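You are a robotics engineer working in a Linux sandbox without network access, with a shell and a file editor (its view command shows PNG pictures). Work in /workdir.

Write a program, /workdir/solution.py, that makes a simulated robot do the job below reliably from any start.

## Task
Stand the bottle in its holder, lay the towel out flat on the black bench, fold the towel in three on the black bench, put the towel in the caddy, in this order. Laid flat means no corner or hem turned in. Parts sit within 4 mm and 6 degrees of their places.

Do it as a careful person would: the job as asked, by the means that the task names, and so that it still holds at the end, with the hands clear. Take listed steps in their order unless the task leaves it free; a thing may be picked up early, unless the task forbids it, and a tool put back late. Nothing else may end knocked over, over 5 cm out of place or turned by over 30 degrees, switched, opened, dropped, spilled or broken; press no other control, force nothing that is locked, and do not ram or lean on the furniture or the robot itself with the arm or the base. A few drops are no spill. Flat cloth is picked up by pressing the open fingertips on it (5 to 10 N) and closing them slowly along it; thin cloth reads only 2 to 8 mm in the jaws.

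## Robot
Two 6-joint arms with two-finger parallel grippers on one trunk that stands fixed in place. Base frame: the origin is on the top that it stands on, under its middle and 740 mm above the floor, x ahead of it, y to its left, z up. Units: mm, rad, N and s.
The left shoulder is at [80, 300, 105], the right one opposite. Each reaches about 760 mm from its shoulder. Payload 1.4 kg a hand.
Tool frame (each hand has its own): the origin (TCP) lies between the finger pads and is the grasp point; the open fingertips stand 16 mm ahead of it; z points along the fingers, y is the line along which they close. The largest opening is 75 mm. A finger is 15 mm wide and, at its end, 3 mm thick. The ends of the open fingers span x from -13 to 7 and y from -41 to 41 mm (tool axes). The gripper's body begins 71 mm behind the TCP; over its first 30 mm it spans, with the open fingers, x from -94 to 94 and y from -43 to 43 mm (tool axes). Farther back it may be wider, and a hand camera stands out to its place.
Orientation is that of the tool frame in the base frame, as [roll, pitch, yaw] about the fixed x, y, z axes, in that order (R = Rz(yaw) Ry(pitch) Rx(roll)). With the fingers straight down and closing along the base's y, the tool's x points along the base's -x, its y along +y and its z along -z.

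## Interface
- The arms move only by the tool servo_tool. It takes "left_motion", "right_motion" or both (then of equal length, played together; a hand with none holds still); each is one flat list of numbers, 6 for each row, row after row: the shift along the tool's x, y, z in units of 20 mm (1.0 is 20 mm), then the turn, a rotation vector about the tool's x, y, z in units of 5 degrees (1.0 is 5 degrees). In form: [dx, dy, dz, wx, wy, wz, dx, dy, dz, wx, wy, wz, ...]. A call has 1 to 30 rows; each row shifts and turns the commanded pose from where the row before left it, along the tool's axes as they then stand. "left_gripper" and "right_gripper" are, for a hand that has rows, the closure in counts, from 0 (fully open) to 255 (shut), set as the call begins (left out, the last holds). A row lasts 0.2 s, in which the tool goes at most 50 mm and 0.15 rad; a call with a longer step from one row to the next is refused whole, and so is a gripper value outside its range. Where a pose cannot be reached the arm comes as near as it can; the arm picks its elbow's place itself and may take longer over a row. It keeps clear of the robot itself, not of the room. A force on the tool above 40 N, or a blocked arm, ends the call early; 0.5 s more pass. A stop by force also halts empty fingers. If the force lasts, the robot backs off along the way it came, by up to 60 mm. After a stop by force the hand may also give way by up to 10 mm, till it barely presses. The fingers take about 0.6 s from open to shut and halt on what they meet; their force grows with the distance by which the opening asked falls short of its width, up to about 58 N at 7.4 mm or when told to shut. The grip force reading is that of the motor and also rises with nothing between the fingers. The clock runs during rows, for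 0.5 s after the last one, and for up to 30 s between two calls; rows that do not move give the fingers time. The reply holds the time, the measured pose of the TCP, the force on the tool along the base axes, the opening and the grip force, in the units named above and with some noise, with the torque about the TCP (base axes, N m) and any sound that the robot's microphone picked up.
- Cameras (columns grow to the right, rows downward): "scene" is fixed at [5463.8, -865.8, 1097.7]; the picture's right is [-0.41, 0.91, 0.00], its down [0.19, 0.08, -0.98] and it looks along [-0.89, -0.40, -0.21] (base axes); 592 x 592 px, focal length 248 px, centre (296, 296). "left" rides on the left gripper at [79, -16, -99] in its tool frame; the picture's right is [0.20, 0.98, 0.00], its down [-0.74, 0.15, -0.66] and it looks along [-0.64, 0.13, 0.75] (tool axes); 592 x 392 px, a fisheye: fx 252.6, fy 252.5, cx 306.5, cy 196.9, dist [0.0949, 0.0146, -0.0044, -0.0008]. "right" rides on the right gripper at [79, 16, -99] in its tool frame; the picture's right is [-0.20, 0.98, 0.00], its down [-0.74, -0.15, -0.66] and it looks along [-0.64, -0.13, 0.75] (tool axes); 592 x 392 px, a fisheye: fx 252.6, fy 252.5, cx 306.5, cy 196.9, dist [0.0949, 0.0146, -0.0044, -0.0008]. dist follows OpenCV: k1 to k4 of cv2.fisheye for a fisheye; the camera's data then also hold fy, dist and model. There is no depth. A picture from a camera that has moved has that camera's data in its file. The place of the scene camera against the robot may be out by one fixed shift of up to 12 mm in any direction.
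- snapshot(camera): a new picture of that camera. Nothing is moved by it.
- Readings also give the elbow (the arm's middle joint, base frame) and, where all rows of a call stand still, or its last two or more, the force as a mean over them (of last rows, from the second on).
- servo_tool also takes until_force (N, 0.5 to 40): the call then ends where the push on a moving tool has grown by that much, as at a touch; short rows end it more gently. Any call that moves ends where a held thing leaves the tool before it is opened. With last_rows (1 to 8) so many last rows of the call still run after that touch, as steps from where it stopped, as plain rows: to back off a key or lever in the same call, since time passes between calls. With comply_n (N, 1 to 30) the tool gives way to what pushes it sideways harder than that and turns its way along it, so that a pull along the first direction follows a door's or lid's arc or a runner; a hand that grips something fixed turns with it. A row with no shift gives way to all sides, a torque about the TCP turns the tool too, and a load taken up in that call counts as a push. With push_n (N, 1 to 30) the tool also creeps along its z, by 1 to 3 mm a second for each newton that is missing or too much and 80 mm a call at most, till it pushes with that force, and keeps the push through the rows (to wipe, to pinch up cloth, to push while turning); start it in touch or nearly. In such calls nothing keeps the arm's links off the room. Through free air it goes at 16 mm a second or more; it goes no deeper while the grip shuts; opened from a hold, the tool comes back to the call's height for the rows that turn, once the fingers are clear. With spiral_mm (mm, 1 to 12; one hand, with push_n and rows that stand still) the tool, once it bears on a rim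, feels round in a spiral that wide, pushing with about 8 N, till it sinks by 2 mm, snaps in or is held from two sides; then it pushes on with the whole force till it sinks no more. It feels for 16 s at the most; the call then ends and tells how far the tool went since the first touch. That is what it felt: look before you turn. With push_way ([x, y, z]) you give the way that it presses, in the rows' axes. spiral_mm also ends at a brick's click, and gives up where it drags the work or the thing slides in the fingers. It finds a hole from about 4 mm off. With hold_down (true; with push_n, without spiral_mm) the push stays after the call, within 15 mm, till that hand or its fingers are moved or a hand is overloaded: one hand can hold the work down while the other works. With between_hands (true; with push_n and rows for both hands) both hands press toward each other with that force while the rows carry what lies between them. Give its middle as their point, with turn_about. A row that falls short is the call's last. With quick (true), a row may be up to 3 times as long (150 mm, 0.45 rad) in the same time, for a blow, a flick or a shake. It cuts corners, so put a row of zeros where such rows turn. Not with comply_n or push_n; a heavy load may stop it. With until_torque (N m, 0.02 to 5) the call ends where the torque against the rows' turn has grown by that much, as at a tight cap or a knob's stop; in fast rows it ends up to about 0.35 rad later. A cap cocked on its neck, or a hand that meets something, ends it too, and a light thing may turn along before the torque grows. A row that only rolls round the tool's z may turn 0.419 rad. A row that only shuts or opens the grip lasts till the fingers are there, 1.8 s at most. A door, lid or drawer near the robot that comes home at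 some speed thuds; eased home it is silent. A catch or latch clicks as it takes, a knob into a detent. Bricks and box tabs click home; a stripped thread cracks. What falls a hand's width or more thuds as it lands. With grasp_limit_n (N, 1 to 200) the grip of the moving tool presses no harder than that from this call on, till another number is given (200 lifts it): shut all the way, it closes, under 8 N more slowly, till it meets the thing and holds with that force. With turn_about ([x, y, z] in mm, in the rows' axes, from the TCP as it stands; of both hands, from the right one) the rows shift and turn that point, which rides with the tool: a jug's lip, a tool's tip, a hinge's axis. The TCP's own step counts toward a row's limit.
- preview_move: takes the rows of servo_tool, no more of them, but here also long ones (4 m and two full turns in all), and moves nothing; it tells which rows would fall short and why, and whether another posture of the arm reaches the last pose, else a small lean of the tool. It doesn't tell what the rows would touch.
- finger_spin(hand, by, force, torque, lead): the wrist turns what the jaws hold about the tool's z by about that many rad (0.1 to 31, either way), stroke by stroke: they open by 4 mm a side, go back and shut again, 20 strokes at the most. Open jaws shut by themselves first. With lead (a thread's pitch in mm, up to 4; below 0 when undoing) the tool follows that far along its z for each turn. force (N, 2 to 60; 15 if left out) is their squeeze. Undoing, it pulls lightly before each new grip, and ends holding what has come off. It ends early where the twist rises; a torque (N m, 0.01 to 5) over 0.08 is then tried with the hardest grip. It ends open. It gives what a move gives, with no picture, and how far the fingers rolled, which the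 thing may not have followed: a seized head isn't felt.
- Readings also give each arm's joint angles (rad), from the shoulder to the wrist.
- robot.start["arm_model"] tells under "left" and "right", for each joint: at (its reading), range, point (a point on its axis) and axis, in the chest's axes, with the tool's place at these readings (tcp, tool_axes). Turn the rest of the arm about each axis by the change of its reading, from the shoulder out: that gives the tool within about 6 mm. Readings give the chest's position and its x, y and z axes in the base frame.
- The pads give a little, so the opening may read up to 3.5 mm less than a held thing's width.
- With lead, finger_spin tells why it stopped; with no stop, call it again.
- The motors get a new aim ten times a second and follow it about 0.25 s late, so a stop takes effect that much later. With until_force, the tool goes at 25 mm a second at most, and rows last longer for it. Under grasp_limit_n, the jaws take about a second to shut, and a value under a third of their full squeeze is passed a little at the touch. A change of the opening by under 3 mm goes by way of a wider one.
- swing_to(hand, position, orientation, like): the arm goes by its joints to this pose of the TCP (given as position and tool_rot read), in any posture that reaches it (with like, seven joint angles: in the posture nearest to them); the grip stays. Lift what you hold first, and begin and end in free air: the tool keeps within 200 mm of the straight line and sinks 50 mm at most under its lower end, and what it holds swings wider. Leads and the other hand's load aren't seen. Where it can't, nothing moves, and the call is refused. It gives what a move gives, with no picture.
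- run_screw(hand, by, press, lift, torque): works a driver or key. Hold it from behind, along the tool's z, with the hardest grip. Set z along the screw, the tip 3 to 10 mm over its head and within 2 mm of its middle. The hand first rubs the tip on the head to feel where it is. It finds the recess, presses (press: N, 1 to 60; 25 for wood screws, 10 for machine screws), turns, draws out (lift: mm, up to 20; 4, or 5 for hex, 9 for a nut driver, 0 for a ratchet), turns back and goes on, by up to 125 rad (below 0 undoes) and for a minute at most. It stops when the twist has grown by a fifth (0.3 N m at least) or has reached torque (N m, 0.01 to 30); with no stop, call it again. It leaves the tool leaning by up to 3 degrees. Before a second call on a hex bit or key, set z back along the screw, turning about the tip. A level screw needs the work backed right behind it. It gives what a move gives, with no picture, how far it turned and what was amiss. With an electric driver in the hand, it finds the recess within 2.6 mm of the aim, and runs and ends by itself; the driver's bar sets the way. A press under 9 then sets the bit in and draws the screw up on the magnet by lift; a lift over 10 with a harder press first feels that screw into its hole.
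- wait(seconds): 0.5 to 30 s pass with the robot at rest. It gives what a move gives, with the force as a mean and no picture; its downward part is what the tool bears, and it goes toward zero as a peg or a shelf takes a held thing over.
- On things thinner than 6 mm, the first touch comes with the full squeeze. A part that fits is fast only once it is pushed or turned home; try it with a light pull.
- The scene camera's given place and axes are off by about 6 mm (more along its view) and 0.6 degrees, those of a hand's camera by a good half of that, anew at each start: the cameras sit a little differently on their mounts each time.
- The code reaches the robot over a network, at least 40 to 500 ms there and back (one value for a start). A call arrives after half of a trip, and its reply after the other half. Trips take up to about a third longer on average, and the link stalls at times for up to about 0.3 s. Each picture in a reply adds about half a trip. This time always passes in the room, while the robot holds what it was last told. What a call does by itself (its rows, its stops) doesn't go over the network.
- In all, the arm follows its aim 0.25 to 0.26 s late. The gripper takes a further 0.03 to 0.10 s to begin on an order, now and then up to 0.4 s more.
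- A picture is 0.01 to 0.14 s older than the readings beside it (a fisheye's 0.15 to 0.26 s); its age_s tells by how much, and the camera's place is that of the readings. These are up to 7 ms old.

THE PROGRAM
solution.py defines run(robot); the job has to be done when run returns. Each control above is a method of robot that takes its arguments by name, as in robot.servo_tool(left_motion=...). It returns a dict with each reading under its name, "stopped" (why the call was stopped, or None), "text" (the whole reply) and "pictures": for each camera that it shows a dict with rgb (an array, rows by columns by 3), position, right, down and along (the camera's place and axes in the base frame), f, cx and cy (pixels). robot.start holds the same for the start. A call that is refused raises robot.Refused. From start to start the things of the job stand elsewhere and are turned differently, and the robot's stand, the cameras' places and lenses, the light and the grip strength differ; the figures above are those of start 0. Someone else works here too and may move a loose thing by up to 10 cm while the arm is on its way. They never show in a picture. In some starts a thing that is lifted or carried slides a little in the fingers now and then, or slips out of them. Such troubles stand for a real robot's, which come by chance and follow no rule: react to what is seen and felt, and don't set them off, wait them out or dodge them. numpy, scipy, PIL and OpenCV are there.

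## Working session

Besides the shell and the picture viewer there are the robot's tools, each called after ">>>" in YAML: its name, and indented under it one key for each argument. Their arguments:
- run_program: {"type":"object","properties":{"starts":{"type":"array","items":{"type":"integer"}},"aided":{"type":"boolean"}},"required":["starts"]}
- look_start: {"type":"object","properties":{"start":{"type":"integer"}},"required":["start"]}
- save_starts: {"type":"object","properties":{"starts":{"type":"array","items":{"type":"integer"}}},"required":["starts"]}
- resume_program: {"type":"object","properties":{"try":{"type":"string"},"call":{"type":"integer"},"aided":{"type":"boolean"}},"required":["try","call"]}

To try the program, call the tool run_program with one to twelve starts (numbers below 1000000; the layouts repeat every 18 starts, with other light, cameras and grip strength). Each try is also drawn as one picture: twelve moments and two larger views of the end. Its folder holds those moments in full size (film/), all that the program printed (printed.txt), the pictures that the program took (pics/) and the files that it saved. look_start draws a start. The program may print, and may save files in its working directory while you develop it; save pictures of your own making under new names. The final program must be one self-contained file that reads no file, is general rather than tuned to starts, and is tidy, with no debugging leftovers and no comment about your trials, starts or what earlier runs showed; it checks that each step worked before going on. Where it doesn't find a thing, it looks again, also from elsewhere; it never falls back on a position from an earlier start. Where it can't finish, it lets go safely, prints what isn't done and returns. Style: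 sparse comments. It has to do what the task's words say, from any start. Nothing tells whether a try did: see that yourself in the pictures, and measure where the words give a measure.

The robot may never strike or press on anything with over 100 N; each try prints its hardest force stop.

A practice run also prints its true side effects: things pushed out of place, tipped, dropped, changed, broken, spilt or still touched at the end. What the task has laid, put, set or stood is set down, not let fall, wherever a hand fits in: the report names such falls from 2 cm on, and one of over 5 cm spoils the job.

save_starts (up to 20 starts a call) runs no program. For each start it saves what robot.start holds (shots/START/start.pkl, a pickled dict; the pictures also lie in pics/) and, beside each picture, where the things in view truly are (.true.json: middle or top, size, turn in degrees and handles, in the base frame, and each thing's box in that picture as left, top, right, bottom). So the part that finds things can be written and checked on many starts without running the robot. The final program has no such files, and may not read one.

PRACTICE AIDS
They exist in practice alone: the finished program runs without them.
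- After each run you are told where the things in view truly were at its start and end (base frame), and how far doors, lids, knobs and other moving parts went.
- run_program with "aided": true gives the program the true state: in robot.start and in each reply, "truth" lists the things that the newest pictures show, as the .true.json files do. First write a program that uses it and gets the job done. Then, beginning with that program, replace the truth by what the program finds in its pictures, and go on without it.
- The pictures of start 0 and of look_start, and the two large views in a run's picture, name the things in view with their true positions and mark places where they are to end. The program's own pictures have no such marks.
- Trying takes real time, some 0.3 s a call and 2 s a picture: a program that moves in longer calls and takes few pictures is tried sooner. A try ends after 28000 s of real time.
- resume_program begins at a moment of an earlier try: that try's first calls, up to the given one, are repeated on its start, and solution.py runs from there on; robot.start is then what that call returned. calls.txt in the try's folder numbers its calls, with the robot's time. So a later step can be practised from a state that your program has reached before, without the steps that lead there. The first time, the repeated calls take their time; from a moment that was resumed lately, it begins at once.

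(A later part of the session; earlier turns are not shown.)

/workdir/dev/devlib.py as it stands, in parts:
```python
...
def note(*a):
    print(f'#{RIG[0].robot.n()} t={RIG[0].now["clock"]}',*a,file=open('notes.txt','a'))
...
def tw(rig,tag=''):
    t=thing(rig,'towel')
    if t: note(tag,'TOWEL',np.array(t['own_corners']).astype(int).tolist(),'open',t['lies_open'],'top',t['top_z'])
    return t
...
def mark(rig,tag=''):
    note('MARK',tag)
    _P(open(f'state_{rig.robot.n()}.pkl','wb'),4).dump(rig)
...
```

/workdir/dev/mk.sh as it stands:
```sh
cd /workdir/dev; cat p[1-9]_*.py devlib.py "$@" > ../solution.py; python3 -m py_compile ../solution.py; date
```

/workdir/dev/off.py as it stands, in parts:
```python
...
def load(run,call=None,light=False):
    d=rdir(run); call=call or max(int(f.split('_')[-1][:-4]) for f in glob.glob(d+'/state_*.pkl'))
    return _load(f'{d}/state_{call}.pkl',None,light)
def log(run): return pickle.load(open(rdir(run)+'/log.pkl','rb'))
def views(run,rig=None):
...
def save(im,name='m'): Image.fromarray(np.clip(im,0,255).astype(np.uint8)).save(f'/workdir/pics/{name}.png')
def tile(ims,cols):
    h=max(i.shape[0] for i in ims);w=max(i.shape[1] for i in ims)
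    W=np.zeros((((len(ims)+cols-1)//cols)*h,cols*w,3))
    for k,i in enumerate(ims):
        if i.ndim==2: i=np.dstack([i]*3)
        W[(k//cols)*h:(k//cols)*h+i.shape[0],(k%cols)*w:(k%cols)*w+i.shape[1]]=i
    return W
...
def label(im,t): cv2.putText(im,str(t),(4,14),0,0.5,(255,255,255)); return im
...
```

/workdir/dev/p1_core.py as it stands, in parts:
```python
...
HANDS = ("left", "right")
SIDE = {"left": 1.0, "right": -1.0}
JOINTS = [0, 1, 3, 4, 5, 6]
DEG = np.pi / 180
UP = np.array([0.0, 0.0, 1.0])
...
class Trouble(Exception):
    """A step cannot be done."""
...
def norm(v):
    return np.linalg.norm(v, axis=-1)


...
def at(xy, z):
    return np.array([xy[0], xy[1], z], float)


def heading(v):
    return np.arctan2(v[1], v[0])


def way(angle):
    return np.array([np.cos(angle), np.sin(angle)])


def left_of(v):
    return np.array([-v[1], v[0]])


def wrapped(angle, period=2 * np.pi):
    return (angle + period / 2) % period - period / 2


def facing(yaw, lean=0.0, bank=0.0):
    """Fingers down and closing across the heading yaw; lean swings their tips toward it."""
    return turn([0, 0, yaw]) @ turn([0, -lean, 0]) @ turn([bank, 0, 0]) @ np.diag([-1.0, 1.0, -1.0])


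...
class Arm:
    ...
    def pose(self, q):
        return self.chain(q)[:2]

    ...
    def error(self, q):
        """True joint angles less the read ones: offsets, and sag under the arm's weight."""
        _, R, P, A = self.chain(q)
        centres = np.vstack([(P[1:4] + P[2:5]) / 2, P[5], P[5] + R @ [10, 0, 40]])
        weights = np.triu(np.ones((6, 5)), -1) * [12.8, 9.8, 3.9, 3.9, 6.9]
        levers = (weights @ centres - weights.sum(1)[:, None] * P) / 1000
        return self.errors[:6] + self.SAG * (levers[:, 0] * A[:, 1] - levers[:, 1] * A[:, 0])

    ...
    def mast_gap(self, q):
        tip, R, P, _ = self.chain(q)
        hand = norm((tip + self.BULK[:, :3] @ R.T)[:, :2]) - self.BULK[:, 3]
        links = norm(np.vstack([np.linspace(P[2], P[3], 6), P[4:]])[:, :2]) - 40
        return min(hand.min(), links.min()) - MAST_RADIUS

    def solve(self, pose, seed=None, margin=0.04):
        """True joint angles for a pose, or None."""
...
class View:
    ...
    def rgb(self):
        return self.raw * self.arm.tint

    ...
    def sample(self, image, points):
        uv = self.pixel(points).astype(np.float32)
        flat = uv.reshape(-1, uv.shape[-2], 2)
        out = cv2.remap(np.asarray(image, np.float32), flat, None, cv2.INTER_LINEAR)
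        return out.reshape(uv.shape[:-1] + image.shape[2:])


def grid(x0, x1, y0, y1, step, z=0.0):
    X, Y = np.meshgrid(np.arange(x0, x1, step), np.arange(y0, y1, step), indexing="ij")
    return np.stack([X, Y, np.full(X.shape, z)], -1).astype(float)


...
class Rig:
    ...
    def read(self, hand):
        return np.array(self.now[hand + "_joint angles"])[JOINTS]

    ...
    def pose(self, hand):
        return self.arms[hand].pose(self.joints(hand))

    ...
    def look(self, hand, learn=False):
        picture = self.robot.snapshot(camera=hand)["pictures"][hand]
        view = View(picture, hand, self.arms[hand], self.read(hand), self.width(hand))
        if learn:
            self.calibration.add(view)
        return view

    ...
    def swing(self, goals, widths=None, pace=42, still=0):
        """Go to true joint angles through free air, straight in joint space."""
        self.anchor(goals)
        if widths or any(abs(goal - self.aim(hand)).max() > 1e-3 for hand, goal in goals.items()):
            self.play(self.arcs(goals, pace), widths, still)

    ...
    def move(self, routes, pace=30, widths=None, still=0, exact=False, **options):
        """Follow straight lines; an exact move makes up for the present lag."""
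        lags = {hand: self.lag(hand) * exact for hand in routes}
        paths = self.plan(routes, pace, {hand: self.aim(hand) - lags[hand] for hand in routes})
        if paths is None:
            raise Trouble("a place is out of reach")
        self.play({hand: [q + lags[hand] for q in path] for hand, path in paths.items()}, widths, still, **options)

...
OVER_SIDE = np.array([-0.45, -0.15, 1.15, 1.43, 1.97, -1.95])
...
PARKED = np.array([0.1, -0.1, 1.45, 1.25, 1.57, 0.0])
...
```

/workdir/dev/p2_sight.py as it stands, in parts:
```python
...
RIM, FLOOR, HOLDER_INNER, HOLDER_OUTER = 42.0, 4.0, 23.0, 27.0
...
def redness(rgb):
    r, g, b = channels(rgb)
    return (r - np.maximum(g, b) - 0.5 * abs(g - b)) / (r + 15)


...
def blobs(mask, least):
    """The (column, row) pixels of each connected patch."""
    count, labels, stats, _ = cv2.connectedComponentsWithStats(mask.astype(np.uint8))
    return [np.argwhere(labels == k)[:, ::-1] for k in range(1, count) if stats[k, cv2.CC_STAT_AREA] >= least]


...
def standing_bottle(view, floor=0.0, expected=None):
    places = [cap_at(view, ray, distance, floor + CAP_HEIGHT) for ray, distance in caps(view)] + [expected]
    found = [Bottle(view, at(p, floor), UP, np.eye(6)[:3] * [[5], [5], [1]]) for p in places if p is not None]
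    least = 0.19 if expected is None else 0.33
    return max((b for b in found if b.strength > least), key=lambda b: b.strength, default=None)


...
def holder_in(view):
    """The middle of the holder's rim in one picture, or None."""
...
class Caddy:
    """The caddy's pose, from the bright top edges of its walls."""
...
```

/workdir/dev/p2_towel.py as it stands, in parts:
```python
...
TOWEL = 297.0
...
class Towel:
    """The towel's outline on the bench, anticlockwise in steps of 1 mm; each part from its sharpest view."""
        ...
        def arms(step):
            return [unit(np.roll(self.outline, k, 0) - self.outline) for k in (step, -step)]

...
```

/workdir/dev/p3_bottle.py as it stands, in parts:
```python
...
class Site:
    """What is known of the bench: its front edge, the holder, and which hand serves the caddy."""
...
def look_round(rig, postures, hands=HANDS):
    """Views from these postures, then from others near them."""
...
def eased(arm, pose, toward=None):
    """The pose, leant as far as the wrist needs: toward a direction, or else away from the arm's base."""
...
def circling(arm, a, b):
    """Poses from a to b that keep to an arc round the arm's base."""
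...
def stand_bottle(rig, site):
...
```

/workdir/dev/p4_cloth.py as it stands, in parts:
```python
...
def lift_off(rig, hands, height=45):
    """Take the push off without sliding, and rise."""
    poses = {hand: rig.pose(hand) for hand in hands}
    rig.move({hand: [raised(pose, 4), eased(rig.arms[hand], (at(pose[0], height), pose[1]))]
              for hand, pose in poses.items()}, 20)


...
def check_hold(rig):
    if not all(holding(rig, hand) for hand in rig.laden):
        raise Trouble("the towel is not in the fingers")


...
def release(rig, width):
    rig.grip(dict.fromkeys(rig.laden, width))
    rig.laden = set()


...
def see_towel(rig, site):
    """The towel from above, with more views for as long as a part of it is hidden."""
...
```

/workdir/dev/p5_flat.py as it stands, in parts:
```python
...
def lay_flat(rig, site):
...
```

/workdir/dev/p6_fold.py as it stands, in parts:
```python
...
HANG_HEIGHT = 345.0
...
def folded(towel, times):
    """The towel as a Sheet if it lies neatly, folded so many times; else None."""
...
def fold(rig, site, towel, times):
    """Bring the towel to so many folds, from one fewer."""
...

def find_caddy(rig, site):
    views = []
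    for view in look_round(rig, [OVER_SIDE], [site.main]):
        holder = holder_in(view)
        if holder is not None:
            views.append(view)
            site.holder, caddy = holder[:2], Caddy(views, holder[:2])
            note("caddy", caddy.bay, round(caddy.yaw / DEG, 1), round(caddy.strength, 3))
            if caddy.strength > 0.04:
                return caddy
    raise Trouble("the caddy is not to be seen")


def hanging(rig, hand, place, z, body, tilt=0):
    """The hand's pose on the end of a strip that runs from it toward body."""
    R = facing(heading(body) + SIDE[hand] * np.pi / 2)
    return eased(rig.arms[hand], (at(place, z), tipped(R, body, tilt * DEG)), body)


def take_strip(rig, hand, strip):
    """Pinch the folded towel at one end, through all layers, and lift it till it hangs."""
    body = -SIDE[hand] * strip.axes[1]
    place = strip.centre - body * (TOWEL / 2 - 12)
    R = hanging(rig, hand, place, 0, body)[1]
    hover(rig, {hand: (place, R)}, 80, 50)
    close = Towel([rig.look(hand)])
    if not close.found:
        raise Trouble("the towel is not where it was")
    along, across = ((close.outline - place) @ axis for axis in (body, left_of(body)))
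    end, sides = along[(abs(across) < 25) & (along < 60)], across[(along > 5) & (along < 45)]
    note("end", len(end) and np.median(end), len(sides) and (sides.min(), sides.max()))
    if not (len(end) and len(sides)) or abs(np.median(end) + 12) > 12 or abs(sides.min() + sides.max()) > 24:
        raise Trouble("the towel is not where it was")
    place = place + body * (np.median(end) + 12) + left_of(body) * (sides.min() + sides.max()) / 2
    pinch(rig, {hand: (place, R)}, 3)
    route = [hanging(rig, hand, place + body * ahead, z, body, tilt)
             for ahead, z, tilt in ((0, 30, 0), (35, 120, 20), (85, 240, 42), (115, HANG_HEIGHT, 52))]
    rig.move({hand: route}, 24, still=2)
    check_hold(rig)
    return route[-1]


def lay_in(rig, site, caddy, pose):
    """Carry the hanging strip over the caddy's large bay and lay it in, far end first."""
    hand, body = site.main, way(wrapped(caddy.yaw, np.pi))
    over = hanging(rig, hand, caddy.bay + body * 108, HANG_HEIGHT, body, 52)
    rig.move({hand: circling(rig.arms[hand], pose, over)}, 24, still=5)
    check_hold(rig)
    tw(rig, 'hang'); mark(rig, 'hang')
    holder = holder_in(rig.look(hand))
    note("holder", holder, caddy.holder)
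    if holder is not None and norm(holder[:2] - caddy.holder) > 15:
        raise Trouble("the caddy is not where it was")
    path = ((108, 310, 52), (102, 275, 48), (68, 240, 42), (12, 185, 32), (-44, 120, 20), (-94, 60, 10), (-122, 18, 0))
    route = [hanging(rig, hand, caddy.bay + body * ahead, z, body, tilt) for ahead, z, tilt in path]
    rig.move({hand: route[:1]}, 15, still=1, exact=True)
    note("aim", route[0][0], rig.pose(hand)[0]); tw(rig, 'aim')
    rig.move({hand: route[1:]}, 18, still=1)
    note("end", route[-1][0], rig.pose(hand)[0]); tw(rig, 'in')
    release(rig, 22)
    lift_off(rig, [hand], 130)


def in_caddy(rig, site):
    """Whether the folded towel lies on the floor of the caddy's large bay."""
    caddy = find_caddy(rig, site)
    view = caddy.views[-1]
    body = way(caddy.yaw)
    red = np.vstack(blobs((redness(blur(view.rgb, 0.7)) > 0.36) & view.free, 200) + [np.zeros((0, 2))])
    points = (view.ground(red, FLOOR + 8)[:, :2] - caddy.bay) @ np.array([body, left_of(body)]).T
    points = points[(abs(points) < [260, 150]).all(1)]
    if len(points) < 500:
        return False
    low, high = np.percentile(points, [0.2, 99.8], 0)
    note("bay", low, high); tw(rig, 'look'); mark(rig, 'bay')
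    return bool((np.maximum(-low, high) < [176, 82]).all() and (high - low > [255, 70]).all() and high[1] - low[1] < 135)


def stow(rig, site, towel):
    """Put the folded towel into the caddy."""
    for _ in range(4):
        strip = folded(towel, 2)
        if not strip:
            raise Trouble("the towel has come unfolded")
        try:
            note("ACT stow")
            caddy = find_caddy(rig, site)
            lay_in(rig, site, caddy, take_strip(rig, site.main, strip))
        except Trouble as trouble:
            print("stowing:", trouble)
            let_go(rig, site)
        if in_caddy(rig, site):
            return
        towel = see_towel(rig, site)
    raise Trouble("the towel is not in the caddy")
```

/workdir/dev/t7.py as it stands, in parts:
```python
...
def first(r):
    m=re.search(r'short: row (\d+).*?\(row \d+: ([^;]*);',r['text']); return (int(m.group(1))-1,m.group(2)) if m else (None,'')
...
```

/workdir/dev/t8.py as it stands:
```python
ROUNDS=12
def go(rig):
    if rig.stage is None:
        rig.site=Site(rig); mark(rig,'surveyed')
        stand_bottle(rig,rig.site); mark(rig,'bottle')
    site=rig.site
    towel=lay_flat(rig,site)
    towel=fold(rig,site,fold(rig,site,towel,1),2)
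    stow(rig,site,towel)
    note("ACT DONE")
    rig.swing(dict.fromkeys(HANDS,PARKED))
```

View /workdir/pics/m.png

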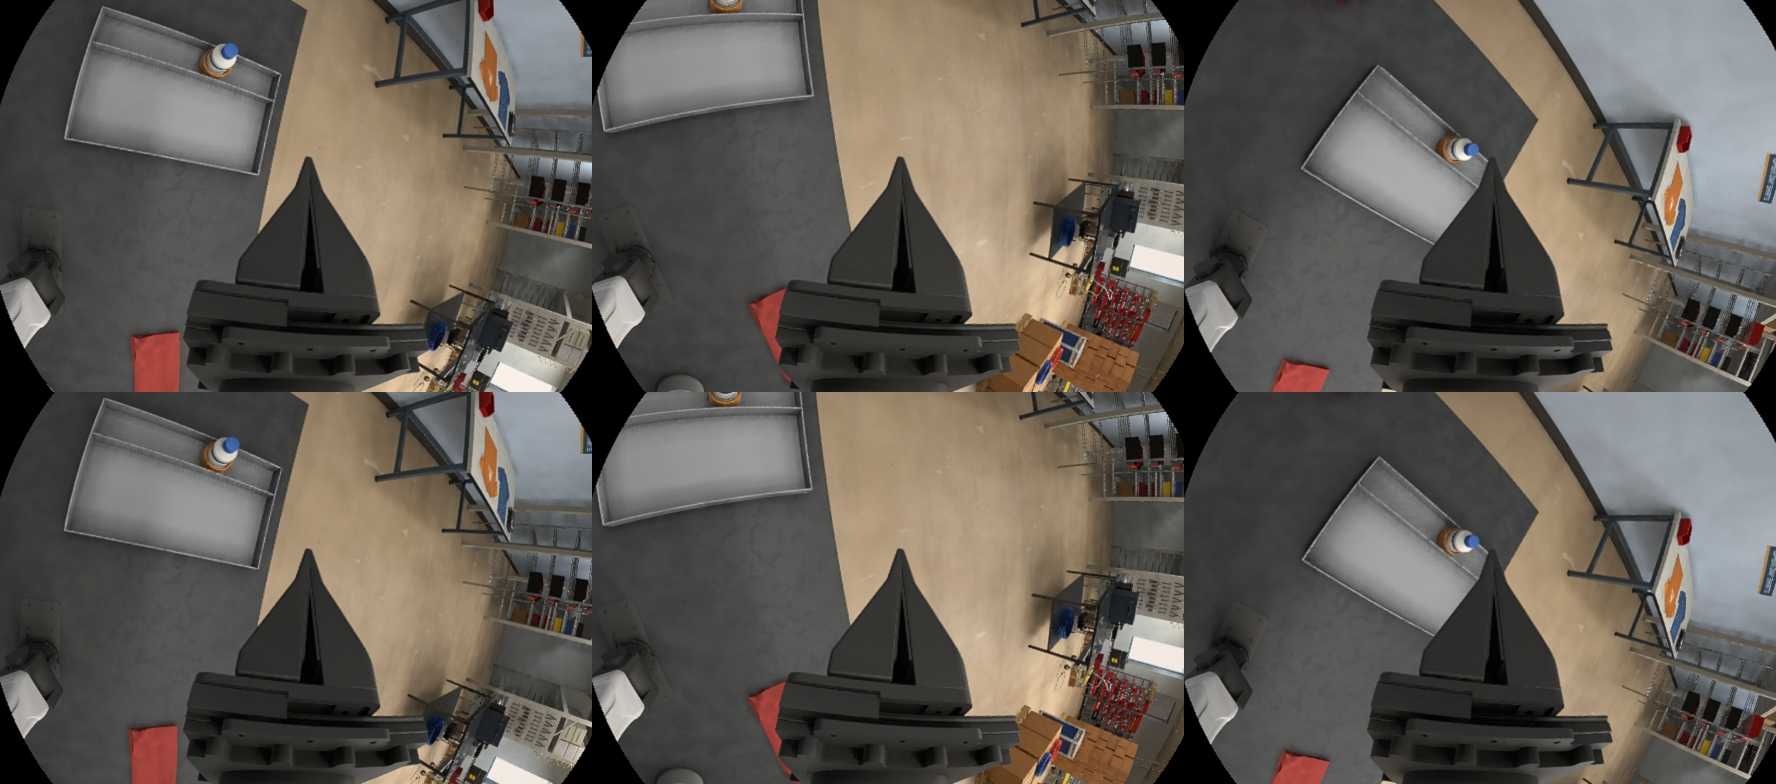

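View /workdir/pics/m1.png

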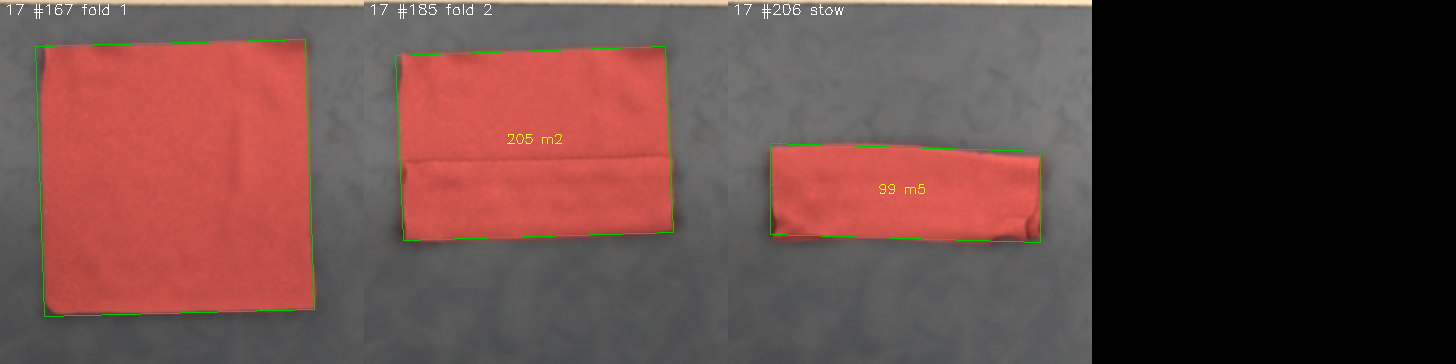

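```bash
cd /workdir/dev; cat > q.py <<'E'
from off import *
import time
rig=load('046_start17'); V=views('046_start17',rig)
print(rig.site.holder)
for v in V[-6:]:
    t=time.time(); b=standing_bottle(v,FLOOR)
    if b is None: print(v.i,None); continue
    c=Caddy([v],b.foot[:2]); print(v.i,b.foot,round(b.strength,2),c.centre,c.bay,round(c.yaw/DEG,1),round(c.strength,3),time.time()-t)
print([ (t['name'],t.get('centre'),t.get('turn_deg'),t.get('size')) for t in V[-1].truth])
print(V[-1].truth)
E
python3 q.py
```

```text
[311.4 706.8]
45 [313.2 709.6   4.1] 0.31 [272.5 629. ] [272.3 599. ] -0.5 0.087 0.31914806365966797
47 None
49 [311.7 710.4   4.2] 0.25 [271.3 630.5] [271.2 600.5] -0.2 0.056 0.283994197845459
53 [314.9 708.5   4.1] 0.31 [273.9 629. ] [273.5 599. ] -0.8 0.09 0.268693208694458
55 None
57 [312.7 709.8   4.2] 0.24 [273.  630.2] [272.8 600.2] -0.5 0.056 0.26642537117004395
[('lens cleaner bottle', [305.0, 709.0, 57.0], None, [42.0, 42.0, 106.0]), ('towel', [274.0, 5.0, 3.0], None, None), ('black bench', None, None, [1280.0, 700.0]), ('caddy', None, None, [153.0, 344.0]), ('caddy', [265.0, 630.0, 21.0], None, [220.0, 350.0, 42.0])]
[{'name': 'lens cleaner bottle', 'centre': [305.0, 709.0, 57.0], 'size': [42.0, 42.0, 106.0], 'yaw': 28.0, 'tilt': 0, 'foot_top_z': [4.0, 110.0]}, {'name': 'towel', 'centre': [274.0, 5.0, 3.0], 'corners': [[318.0, -144.0, 2.0], [325.0, 154.0, 7.0], [222.0, 149.0, 1.0], [229.0, -144.0, 1.0]], 'top_z': 19.0, 'own_corners': [[309.0, -145.0, 2.0], [309.0, 149.0, 3.0], [229.0, 152.0, 12.0], [224.0, -129.0, 7.0]], 'lies_open': 0.35}, {'name': 'black bench', 'top': [125.0, 300.0, 0.0], 'size': [1280.0, 700.0], 'yaw': 90.0}, {'name': 'caddy', 'top': [265.0, 600.0, 4.0], 'size': [153.0, 344.0], 'yaw': 90.0}, {'name': 'caddy', 'centre': [265.0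, 630.0, 21.0], 'size': [220.0, 350.0, 42.0], 'yaw': 90.0, 'tilt': 0, 'foot_top_z': [0.0, 42.0]}]
```

```bash
cd /workdir/dev; python3 - <<'E'
s=open('p6_fold.py').read()
old=s[s.index("def find_caddy"):s.index("def hanging")]
new='''def find_caddy(rig, site):
    """The caddy, found from the bottle that stands in it."""
    for view in look_round(rig, [OVER_SIDE], [site.main]):
        bottle = standing_bottle(view, FLOOR)
        if bottle is not None:
            site.holder, caddy = bottle.foot[:2], Caddy([view], bottle.foot[:2])
            note("caddy", caddy.bay, round(caddy.yaw / DEG, 1), round(caddy.strength, 3))
            if caddy.strength > 0.04:
                return caddy
    raise Trouble("the caddy is not to be seen")


'''
s=s.replace(old,new)
s=s.replace('''    holder = holder_in(rig.look(hand))
    note("holder", holder, caddy.holder)
    if holder is not None and norm(holder[:2] - caddy.holder) > 15:
''','''    bottle = standing_bottle(rig.look(hand), FLOOR)
    note("holder", bottle and bottle.foot, caddy.holder)
    if bottle is not None and norm(bottle.foot[:2] - caddy.holder) > 15:
''')
open('p6_fold.py','w').write(s)
open('t8.py','w').write('''ROUNDS=12
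def go(rig):
    if rig.stage is None:
        rig.site=Site(rig); mark(rig,'surveyed')
        stand_bottle(rig,rig.site); mark(rig,'bottle')
    site=rig.site
    done=-1
    if rig.stage=='look':
        towel=Towel(site.views)
        done=max([k for k in (1,2) if folded(towel,k)]+[-1])
    if done<0: towel=lay_flat(rig,site)
    for k in (1,2):
        if done<k: towel=fold(rig,site,towel,k)
    stow(rig,site,towel)
    note("ACT DONE")
    rig.swing(dict.fromkeys(HANDS,PARKED))
''')
E
sh mk.sh t8.py
```

```text
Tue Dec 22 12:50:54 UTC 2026
```

>>> resume_program:
  try: "046_start17"
  call: 206
  aided: true

```text
start 17: the program ran to its end; ended at 478 s after 41 calls; force stops 0; side effects: none; picture: runs/047_start17/film.png
truly, at the start (base frame, mm): towel middle [336.0, 73.0, 14.0], its own corners [[371.0, 32.0, 4.0], [415.0, 89.0, 1.0], [233.0, 126.0, 1.0], [231.0, -27.0, 1.0]], 36% lying open; black bench top [125.0, 300.0, 0.0], turned 90.0 degrees; caddy top [265.0, 600.0, 4.0], turned 90.0 degrees; caddy middle [265.0, 630.0, 21.0], turned 90.0 degrees
truly, at the end (base frame, mm): towel middle [242.0, 621.0, 13.0], its own corners [[379.0, 679.0, 44.0], [119.0, 626.0, 6.0], [106.0, 552.0, 8.0], [384.0, 606.0, 5.0]], 33% lying open; black bench top [125.0, 300.0, 0.0], turned 90.0 degrees; caddy middle [265.0, 630.0, 21.0], turned 90.0 degrees
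TROUBLE the towel is not to be seen on the bench
```

```bash
cd /workdir/dev; cut -c1-230 ../runs/047_start17/notes.txt; cat > q.py <<'E'
from off import *
V=views('047_start17')
save(tile([label(v.rgb.copy(),v.i) for v in V[:6]],3))
E
python3 q.py
```

```text
from 046_start17 206 look
#206 t=372.7 folded 1 99 None
#206 t=372.7 folded 2 99 4.7
#206 t=372.7 folded 2 99 4.7
#206 t=372.7 ACT stow
#209 t=382.4 caddy [271.7 600.1] -0.2 0.09
#211 t=386.6 end -11.536379494508429 (np.float64(-54.39986555878436), np.float64(52.779925328175864))
#214 t=392.6 pinched [3.3]
#217 t=405.5 hang TOWEL [[393, 671, 68], [372, 618, 343], [341, 556, 342], [382, 577, 89]] open 0.09 top 355.0
#217 t=405.5 MARK hang
#218 t=405.5 holder [312.5 707.3   3.7] [312.1 710. ]
#219 t=407.1 aim [379.7 599.7 310. ] [377.3 601.1 313. ]
#219 t=407.1 aim TOWEL [[382, 682, 38], [367, 622, 313], [337, 561, 315], [391, 591, 55]] open 0.1 top 327.0
#220 t=412.7 end [149.7 600.7  18. ] [150.1 603.3  20.3]
#220 t=412.7 in TOWEL [[379, 679, 44], [139, 622, 18], [117, 563, 24], [384, 606, 5]] open 0.31 top 62.0
#225 t=423.3 caddy [271.9 599.8] -0.2 0.088
#225 t=423.3 bay [-161.3  -45.8] [127.   93.9]
#225 t=423.3 look TOWEL [[379, 679, 44], [119, 626, 6], [106, 552, 8], [384, 606, 5]] open 0.33 top 62.0
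#225 t=423.3 MARK bay
#247 t=477.5 look TOWEL [[379, 679, 44], [119, 626, 6], [106, 552, 8], [384, 606, 5]] open 0.33 top 62.0
#247 t=477.5 MARK look
#247 t=477.5 Traceback (most recent call last):
  File "solution.py", line 1869, in run
    try: go(rig)
         ~~^^^^^
  File "solution.py", line 1888, in go
    stow(rig,site,towel)
    ~~~~^^^^^^^^^^^^^^^^
  File "solution.py", line 1800, in stow
    towel = see_towel(rig, site)
  File "solution.py", line 1322, in see_towel
    raise Trouble("the towel is not to be seen on the bench")
<run_path>.Trouble: the towel is not to be seen on the bench

#247 t=477.5 MARK end
#247 t=477.5 real time in calls 221
```

View /workdir/pics/m.png

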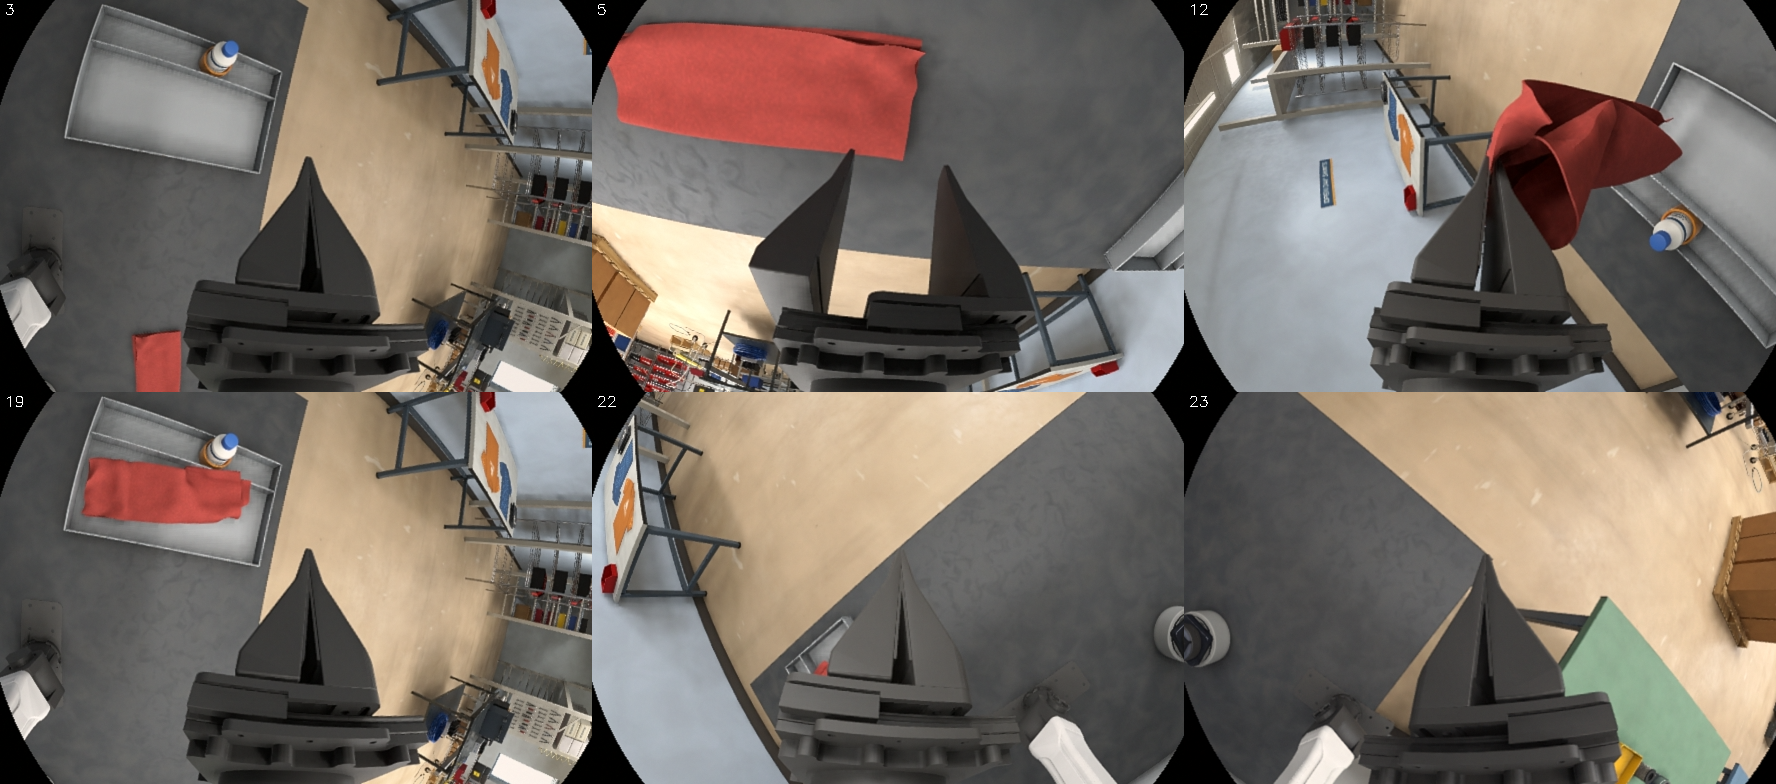

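```bash
cd /workdir/dev; cat > q.py <<'E'
from off import *
rig=load('047_start17',light=True); L=log('047_start17')
for i,(n,k,r) in enumerate(L[:18]):
    if 'left_position' in r:
        rd=np.array(r['left_joint angles'])[JOINTS]; a=rig.arms['left']; p,R=a.pose(rd+a.error(rd))
        t=[t for t in r.get('truth') or [] if t['name']=='towel']
        print(i,n,p,'x',R[:,0]*100,'y',R[:,1]*100,'z',R[:,2]*100,r['left_gripper_width'],t and np.array(t[0]['own_corners']).astype(int).tolist(), t and t[0]['centre'])
E
python3 q.py; ls ../runs/047_start17/pics ../runs/047_start17/film
```

```text
0 start [353.8 282.7 369.5] x [ 30.7 -77.4  55.4] y [-67.  -58.9 -45.1] z [ 67.5 -23.3 -70. ] 0.0 [[309, -145, 2], [309, 149, 3], [229, 152, 12], [224, -129, 7]] [274.0, 5.0, 3.0]
1 servo_tool [368.9 269.1 241.5] x [-84.7   8.  -52.6] y [ 9.8 99.5 -0.6] z [ 52.3  -5.7 -85. ] 0.0 [[309, -145, 2], [309, 149, 3], [229, 152, 12], [224, -129, 7]] [274.0, 5.0, 3.0]
2 servo_tool [296.2 533.9 386.3] x [-32.5  79.8  50.7] y [86.5  3.5 50.1] z [ 38.2  60.1 -70.2] 0.0 [[309, -145, 2], [309, 149, 3], [229, 152, 12], [224, -129, 7]] [274.0, 5.0, 3.0]
4 servo_tool [281.1 141.3  82.6] x [-99.9   3.7  -1. ] y [ 3.7 99.9 -0.2] z [   1.    -0.2 -100. ] 49.7 [[309, -145, 2], [309, 149, 3], [229, 152, 12], [224, -129, 7]] [274.0, 5.0, 3.0]
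6 servo_tool [282.3 139.7  24.9] x [-99.9   3.7  -1.1] y [ 3.7 99.9 -0.2] z [   1.1   -0.3 -100. ] 49.7 [[309, -145, 2], [309, 149, 3], [229, 152, 12], [224, -129, 7]] [274.0, 5.0, 3.0]
7 servo_tool [279.8 139.4   2.6] x [-99.9   2.9  -1.3] y [  2.9 100.    0. ] z [   1.3   -0.  -100. ] 49.6 [[309, -145, 2], [309, 149, 3], [230, 152, 10], [224, -129, 7]] [273.0, 5.0, 3.0]
8 servo_tool [277.6 138.9   3.2] x [-100.     3.     0.1] y [  3.  100.   -0.2] z [  -0.1   -0.2 -100. ] 3.3 [[316, -128, 3], [294, 142, 2], [238, 165, 2], [227, -115, 6]] [274.0, 18.0, 4.0]
9 servo_tool [277.4  26.3 340.6] x [-100.     2.3   -0.6] y [  1.9  58.6 -81. ] z [ -1.5 -81.  -58.6] 3.0 [[355, -7, 65], [296, 26, 338], [233, 52, 342], [266, 26, 81]] [296.0, 23.0, 213.0]
10 servo_tool [390.3 578.4 343.4] x [ -5.2 -99.9  -0.7] y [-49.5   3.2 -86.8] z [ 86.7  -4.2 -49.6] 3.0 [[402, 673, 74], [384, 598, 343], [351, 537, 343], [393, 576, 86]] [387.0, 602.0, 219.0]
11 servo_tool [380.  597.6 343.2] x [  -0.6 -100.    -1.2] y [-49.1   1.3 -87.1] z [ 87.1   0.  -49.1] 3.0 [[393, 671, 68], [372, 618, 343], [341, 556, 342], [382, 577, 89]] [378.0, 613.0, 218.0]
13 servo_tool [377.3 601.1 313. ] x [  -0.2 -100.     1. ] y [-60.7  -0.6 -79.4] z [ 79.4  -0.8 -60.7] 3.0 [[382, 682, 38], [367, 622, 313], [337, 561, 315], [391, 591, 55]] [373.0, 621.0, 187.0]
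14 servo_tool [150.1 603.3  20.3] x [  -0.8 -100.    -0.9] y [-100.     0.8   -0.3] z [   0.3    0.9 -100. ] 2.8 [[379, 679, 44], [139, 622, 18], [117, 563, 24], [384, 606, 5]] [244.0, 621.0, 14.0]
15 servo_tool [149.8 603.3  20. ] x [  -0.6 -100.    -0.8] y [-100.     0.6   -0.5] z [   0.5    0.8 -100. ] 21.8 [[379, 679, 44], [128, 621, 19], [113, 559, 18], [384, 606, 5]] [244.0, 621.0, 14.0]
16 servo_tool [149.6 603.6 124.6] x [ -0.8 -99.9  -4.9] y [-100.     0.9   -1.4] z [  1.4   4.9 -99.9] 21.8 [[379, 679, 44], [119, 626, 6], [106, 552, 8], [384, 606, 5]] [242.0, 621.0, 13.0]
17 servo_tool [368.6 268.3 237.7] x [-85.5   8.5 -51.2] y [10.1 99.5 -0.3] z [ 50.9  -5.4 -85.9] 21.8 [[379, 679, 44], [119, 626, 6], [106, 552, 8], [384, 606, 5]] [242.0, 621.0, 13.0]
../runs/047_start17/film:
00_304s.png
01_322s.png
02_322s.png
03_339s.png
04_359s.png
05_379s.png
06_379s.png
07_404s.png
08_430s.png
09_454s.png
10_454s.png
11_478s.png

../runs/047_start17/pics:
244_right.json
244_right.png
248_left.json
248_left.png
250_left.json
250_left.png
258_left.json
258_left.png
265_left.json
265_left.png
269_left.json
269_left.png
270_right.json
270_right.png
273_left.json
273_left.png
276_right.json
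276_right.png
280_left.json
280_left.png
283_right.json
283_right.png
286_left.json
286_left.png
289_right.json
289_right.png
```

```bash
cd /workdir/dev; python3 - <<'E'
s=open('p6_fold.py').read()
old=s[s.index("def lay_in"):s.index("def in_caddy")]
new='''def see_tail(rig, site, body):
    """Look at the hanging strip with the other hand: how far its lower end is to the left, and how far down."""
    tip, arm = rig.pose(site.main)[0], rig.arms[site.helper]
    stand = eased(arm, (at(tip[:2] + body * 260, 200), facing(heading(-body), 15 * DEG)))
    rig.swing({site.helper: arm.solve(stand)}, {site.helper: 0}, still=4)
    view, plane = rig.look(site.helper), grid(-180, 181, 0, 200, 2.0)[..., :2]
    points = at(tip[:2] + body * 12, 0) + plane @ np.array([at(left_of(body), 0), UP])
    patches = blobs(redness(view.sample(view.rgb, points)) > 0.33, 300)
    if not patches:
        raise Trouble("the towel does not hang from the fingers")
    across, z = plane[tuple(max(patches, key=len).T[::-1])].T
    tail = across[z < z.min() + 70]
    note("tail", tail.min(), tail.max(), z.min(), tip)
    if np.ptp(tail) > 150 or not 240 < tip[2] - z.min() < 310:
        raise Trouble("the towel has come unfolded")
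    return (tail.min() + tail.max()) / 2, tip[2] - z.min()


def lay_in(rig, site, caddy, pose, skew, length):
    """Carry the hanging strip over the caddy's large bay and lay it in, far end first."""
    hand, body = site.main, way(wrapped(caddy.yaw, np.pi))
    path = ((122, HANG_HEIGHT, 52), (122, length + 32, 52), (116, length, 48), (82, length - 35, 42),
            (26, 185, 32), (-30, 120, 20), (-82, 60, 10), (-112, 18, 0))
    route = [hanging(rig, hand, caddy.bay + body * ahead - left_of(body) * skew * min(1, z / length), z, body, tilt)
             for ahead, z, tilt in path]
    rig.move({hand: circling(rig.arms[hand], pose, route[0])}, 24, still=5)
    check_hold(rig)
    tw(rig, 'hang')
    bottle = standing_bottle(rig.look(hand), FLOOR)
    note("holder", bottle and bottle.foot, caddy.holder)
    if bottle is not None and norm(bottle.foot[:2] - caddy.holder) > 15:
        raise Trouble("the caddy is not where it was")
    rig.move({hand: route[1:2]}, 15, still=3, exact=True)
    note("aim", route[1][0], rig.pose(hand)[0]); tw(rig, 'aim')
    rig.move({hand: route[2:]}, 18, still=1)
    note("end", route[-1][0], rig.pose(hand)[0]); tw(rig, 'in')
    release(rig, 22)
    lift_off(rig, [hand], 130)


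'''
s=s.replace(old,new)
s=s.replace('''            lay_in(rig, site, caddy, take_strip(rig, site.main, strip))
''','''            body = -SIDE[site.main] * strip.axes[1]
            pose = take_strip(rig, site.main, strip.centre - body * (TOWEL / 2 - 12), body)
            tw(rig, 'lifted')
            lay_in(rig, site, caddy, pose, *see_tail(rig, site, body))
''')
s=s.replace('''def take_strip(rig, hand, strip):''','''def take_strip(rig, hand, place, body):''')
s=s.replace('''    body = -SIDE[hand] * strip.axes[1]
    place = strip.centre - body * (TOWEL / 2 - 12)
    R = hanging''','''    R = hanging''')
s=s.replace('''        towel = see_towel(rig, site)
    raise Trouble("the towel is not in the caddy")''','''        raise Trouble("DEV not in caddy")
        towel = see_towel(rig, site)
    raise Trouble("the towel is not in the caddy")''')
open('p6_fold.py','w').write(s)
E
cat > q.py <<'E'
from off import *
rig=load('047_start17',light=True)
for h in HANDS:
  arm=rig.arms[h]
  for x in (200,230,277,330,380):
    for dy in (-40,0,40):
      body=np.array([0,SIDE[h]]); tip=np.array([x,-SIDE[h]*22+dy])
      p0=(at(tip+body*260,200),facing(heading(-body),15*DEG))
      try:
        st=eased(arm,p0); q=arm.solve(st); print(h,x,dy,st[1][:,2]*100,q/DEG,round(arm.mast_gap(q)))
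      except Trouble as e: print(h,x,dy,e)
E
python3 q.py | head -16; sh mk.sh t8.py
```

```text
left 200 -40 [ 19.8 -40.3 -89.4] [ 33.8 -33.1 108.1  81.9  76.9 -54.9] 184
left 200 0 [ 35.1 -41.5 -84. ] [ 20.5 -44.6 114.2  81.4  74.6 -68.3] 206
left 200 40 [ 51.3 -34.  -78.8] [  3.7 -54.2 118.9  81.6  72.3 -85.2] 215
left 230 -40 [ 21.  -38.5 -89.9] [ 29.1 -27.9 105.9  80.   76.3 -59.8] 200
left 230 0 [ 32.  -37.6 -87. ] [ 17.8 -36.2 110.9  80.   74.9 -71.3] 214
left 230 40 [ 43.1 -31.5 -84.5] [  4.9 -42.8 114.8  80.1  74.  -84.6] 215
left 277 -40 [ 18.  -34.3 -92.2] [ 23.8 -16.3  98.3  80.2  75.9 -65.3] 209
left 277 0 [ 23.8 -32.7 -91.5] [ 14.5 -21.3 102.   80.8  75.1 -74.8] 216
left 277 40 [ 29.6 -28.9 -91.1] [  4.4 -24.8 104.6  81.4  74.7 -85.3] 215
left 330 -40 [ 18.6 -32.9 -92.6] [ 19.6  -5.9  90.1  79.1  75.6 -69.6] 213
left 330 0 [ 19.4 -30.4 -93.3] [ 11.9  -7.6  91.4  81.5  75.1 -77.6] 217
left 330 40 [ 24.8 -27.9 -92.8] [  3.7 -11.1  94.9  80.8  74.8 -86.1] 215
left 380 -40 [ 19.  -31.9 -92.8] [ 16.8   4.6  79.8  79.6  75.4 -72.5] 215
left 380 0 [ 19.6 -29.7 -93.5] [ 10.1   3.   81.3  81.4  75.1 -79.4] 219
left 380 40 [ 24.9 -27.6 -92.8] [  3.1  -0.6  85.6  79.6  74.9 -86.7] 219
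right 200 -40 [ 47.2  33.3 -81.7] [  5.1 -51.4 117.5  83.4  73.2 -84.3] 215
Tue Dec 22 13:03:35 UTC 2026
```

>>> resume_program:
  try: "046_start17"
  call: 206
  aided: true

```text
start 17: the program ran to its end; ended at 437 s after 22 calls; force stops 0; side effects: none; picture: runs/048_start17/film.png
truly, at the start (base frame, mm): towel middle [336.0, 73.0, 14.0], its own corners [[371.0, 32.0, 4.0], [415.0, 89.0, 1.0], [233.0, 126.0, 1.0], [231.0, -27.0, 1.0]], 36% lying open; black bench top [125.0, 300.0, 0.0], turned 90.0 degrees; caddy top [265.0, 600.0, 4.0], turned 90.0 degrees; caddy middle [265.0, 630.0, 21.0], turned 90.0 degrees
truly, at the end (base frame, mm): lens cleaner bottle middle [305.0, 709.0, 57.0], turned 28.0 degrees; towel middle [247.0, 612.0, 12.0], its own corners [[388.0, 649.0, 5.0], [151.0, 623.0, 12.0], [120.0, 568.0, 6.0], [392.0, 584.0, 24.0]], 32% lying open; black bench top [125.0, 300.0, 0.0], turned 90.0 degrees; caddy top [265.0, 600.0, 4.0], turned 90.0 degrees; caddy middle [265.0, 630.0, 21.0], turned 90.0 degrees
```

```bash
cd /workdir/dev; cut -c1-230 ../runs/048_start17/notes.txt; cat > q.py <<'E'
from off import *
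V=views('048_start17')
save(tile([label(v.rgb.copy(),v.i) for v in V[:6]],3))
E
python3 q.py
```

```text
from 046_start17 206 look
#206 t=372.7 folded 1 99 None
#206 t=372.7 folded 2 99 4.7
#206 t=372.7 folded 2 99 4.7
#206 t=372.7 ACT stow
#209 t=382.6 caddy [271.4 600.7] -0.2 0.091
#211 t=386.7 end -12.055929995906286 (np.float64(-53.43013051183853), np.float64(53.762654477467194))
#214 t=392.8 pinched [2.5]
#215 t=397.4 lifted TOWEL [[336, 17, 61], [290, 38, 330], [234, 58, 344], [252, 21, 82]] open 0.09 top 350.0
#217 t=402.1 tail -28.0 60.0 54.0 [277.9  26.6 340.2]
#219 t=410.6 hang TOWEL [[398, 635, 67], [382, 592, 337], [354, 542, 347], [409, 563, 90]] open 0.1 top 357.0
#220 t=410.6 holder [311.8 706.3   4. ] [311.9 710.5]
#221 t=412.4 aim [393.3 584.2 318.2] [392.9 584.9 321.8]
#221 t=412.4 aim TOWEL [[397, 637, 43], [378, 596, 314], [351, 548, 321], [409, 565, 66]] open 0.1 top 335.0
#222 t=417.8 end [159.4 600.2  18. ] [164.7 602.8  21.5]
#222 t=417.8 in TOWEL [[388, 649, 5], [150, 618, 20], [135, 557, 30], [392, 584, 24]] open 0.31 top 42.0
#227 t=433.5 caddy [271.1 599.9] -0.2 0.089
#227 t=433.5 bay [-159.9  -38.9] [125.1  70.9]
#227 t=433.5 look TOWEL [[388, 649, 5], [151, 623, 12], [120, 568, 6], [392, 584, 24]] open 0.32 top 43.0
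#227 t=433.5 MARK bay
#227 t=433.5 ACT DONE
#228 t=437.2 MARK end
#228 t=437.2 real time in calls 218
```

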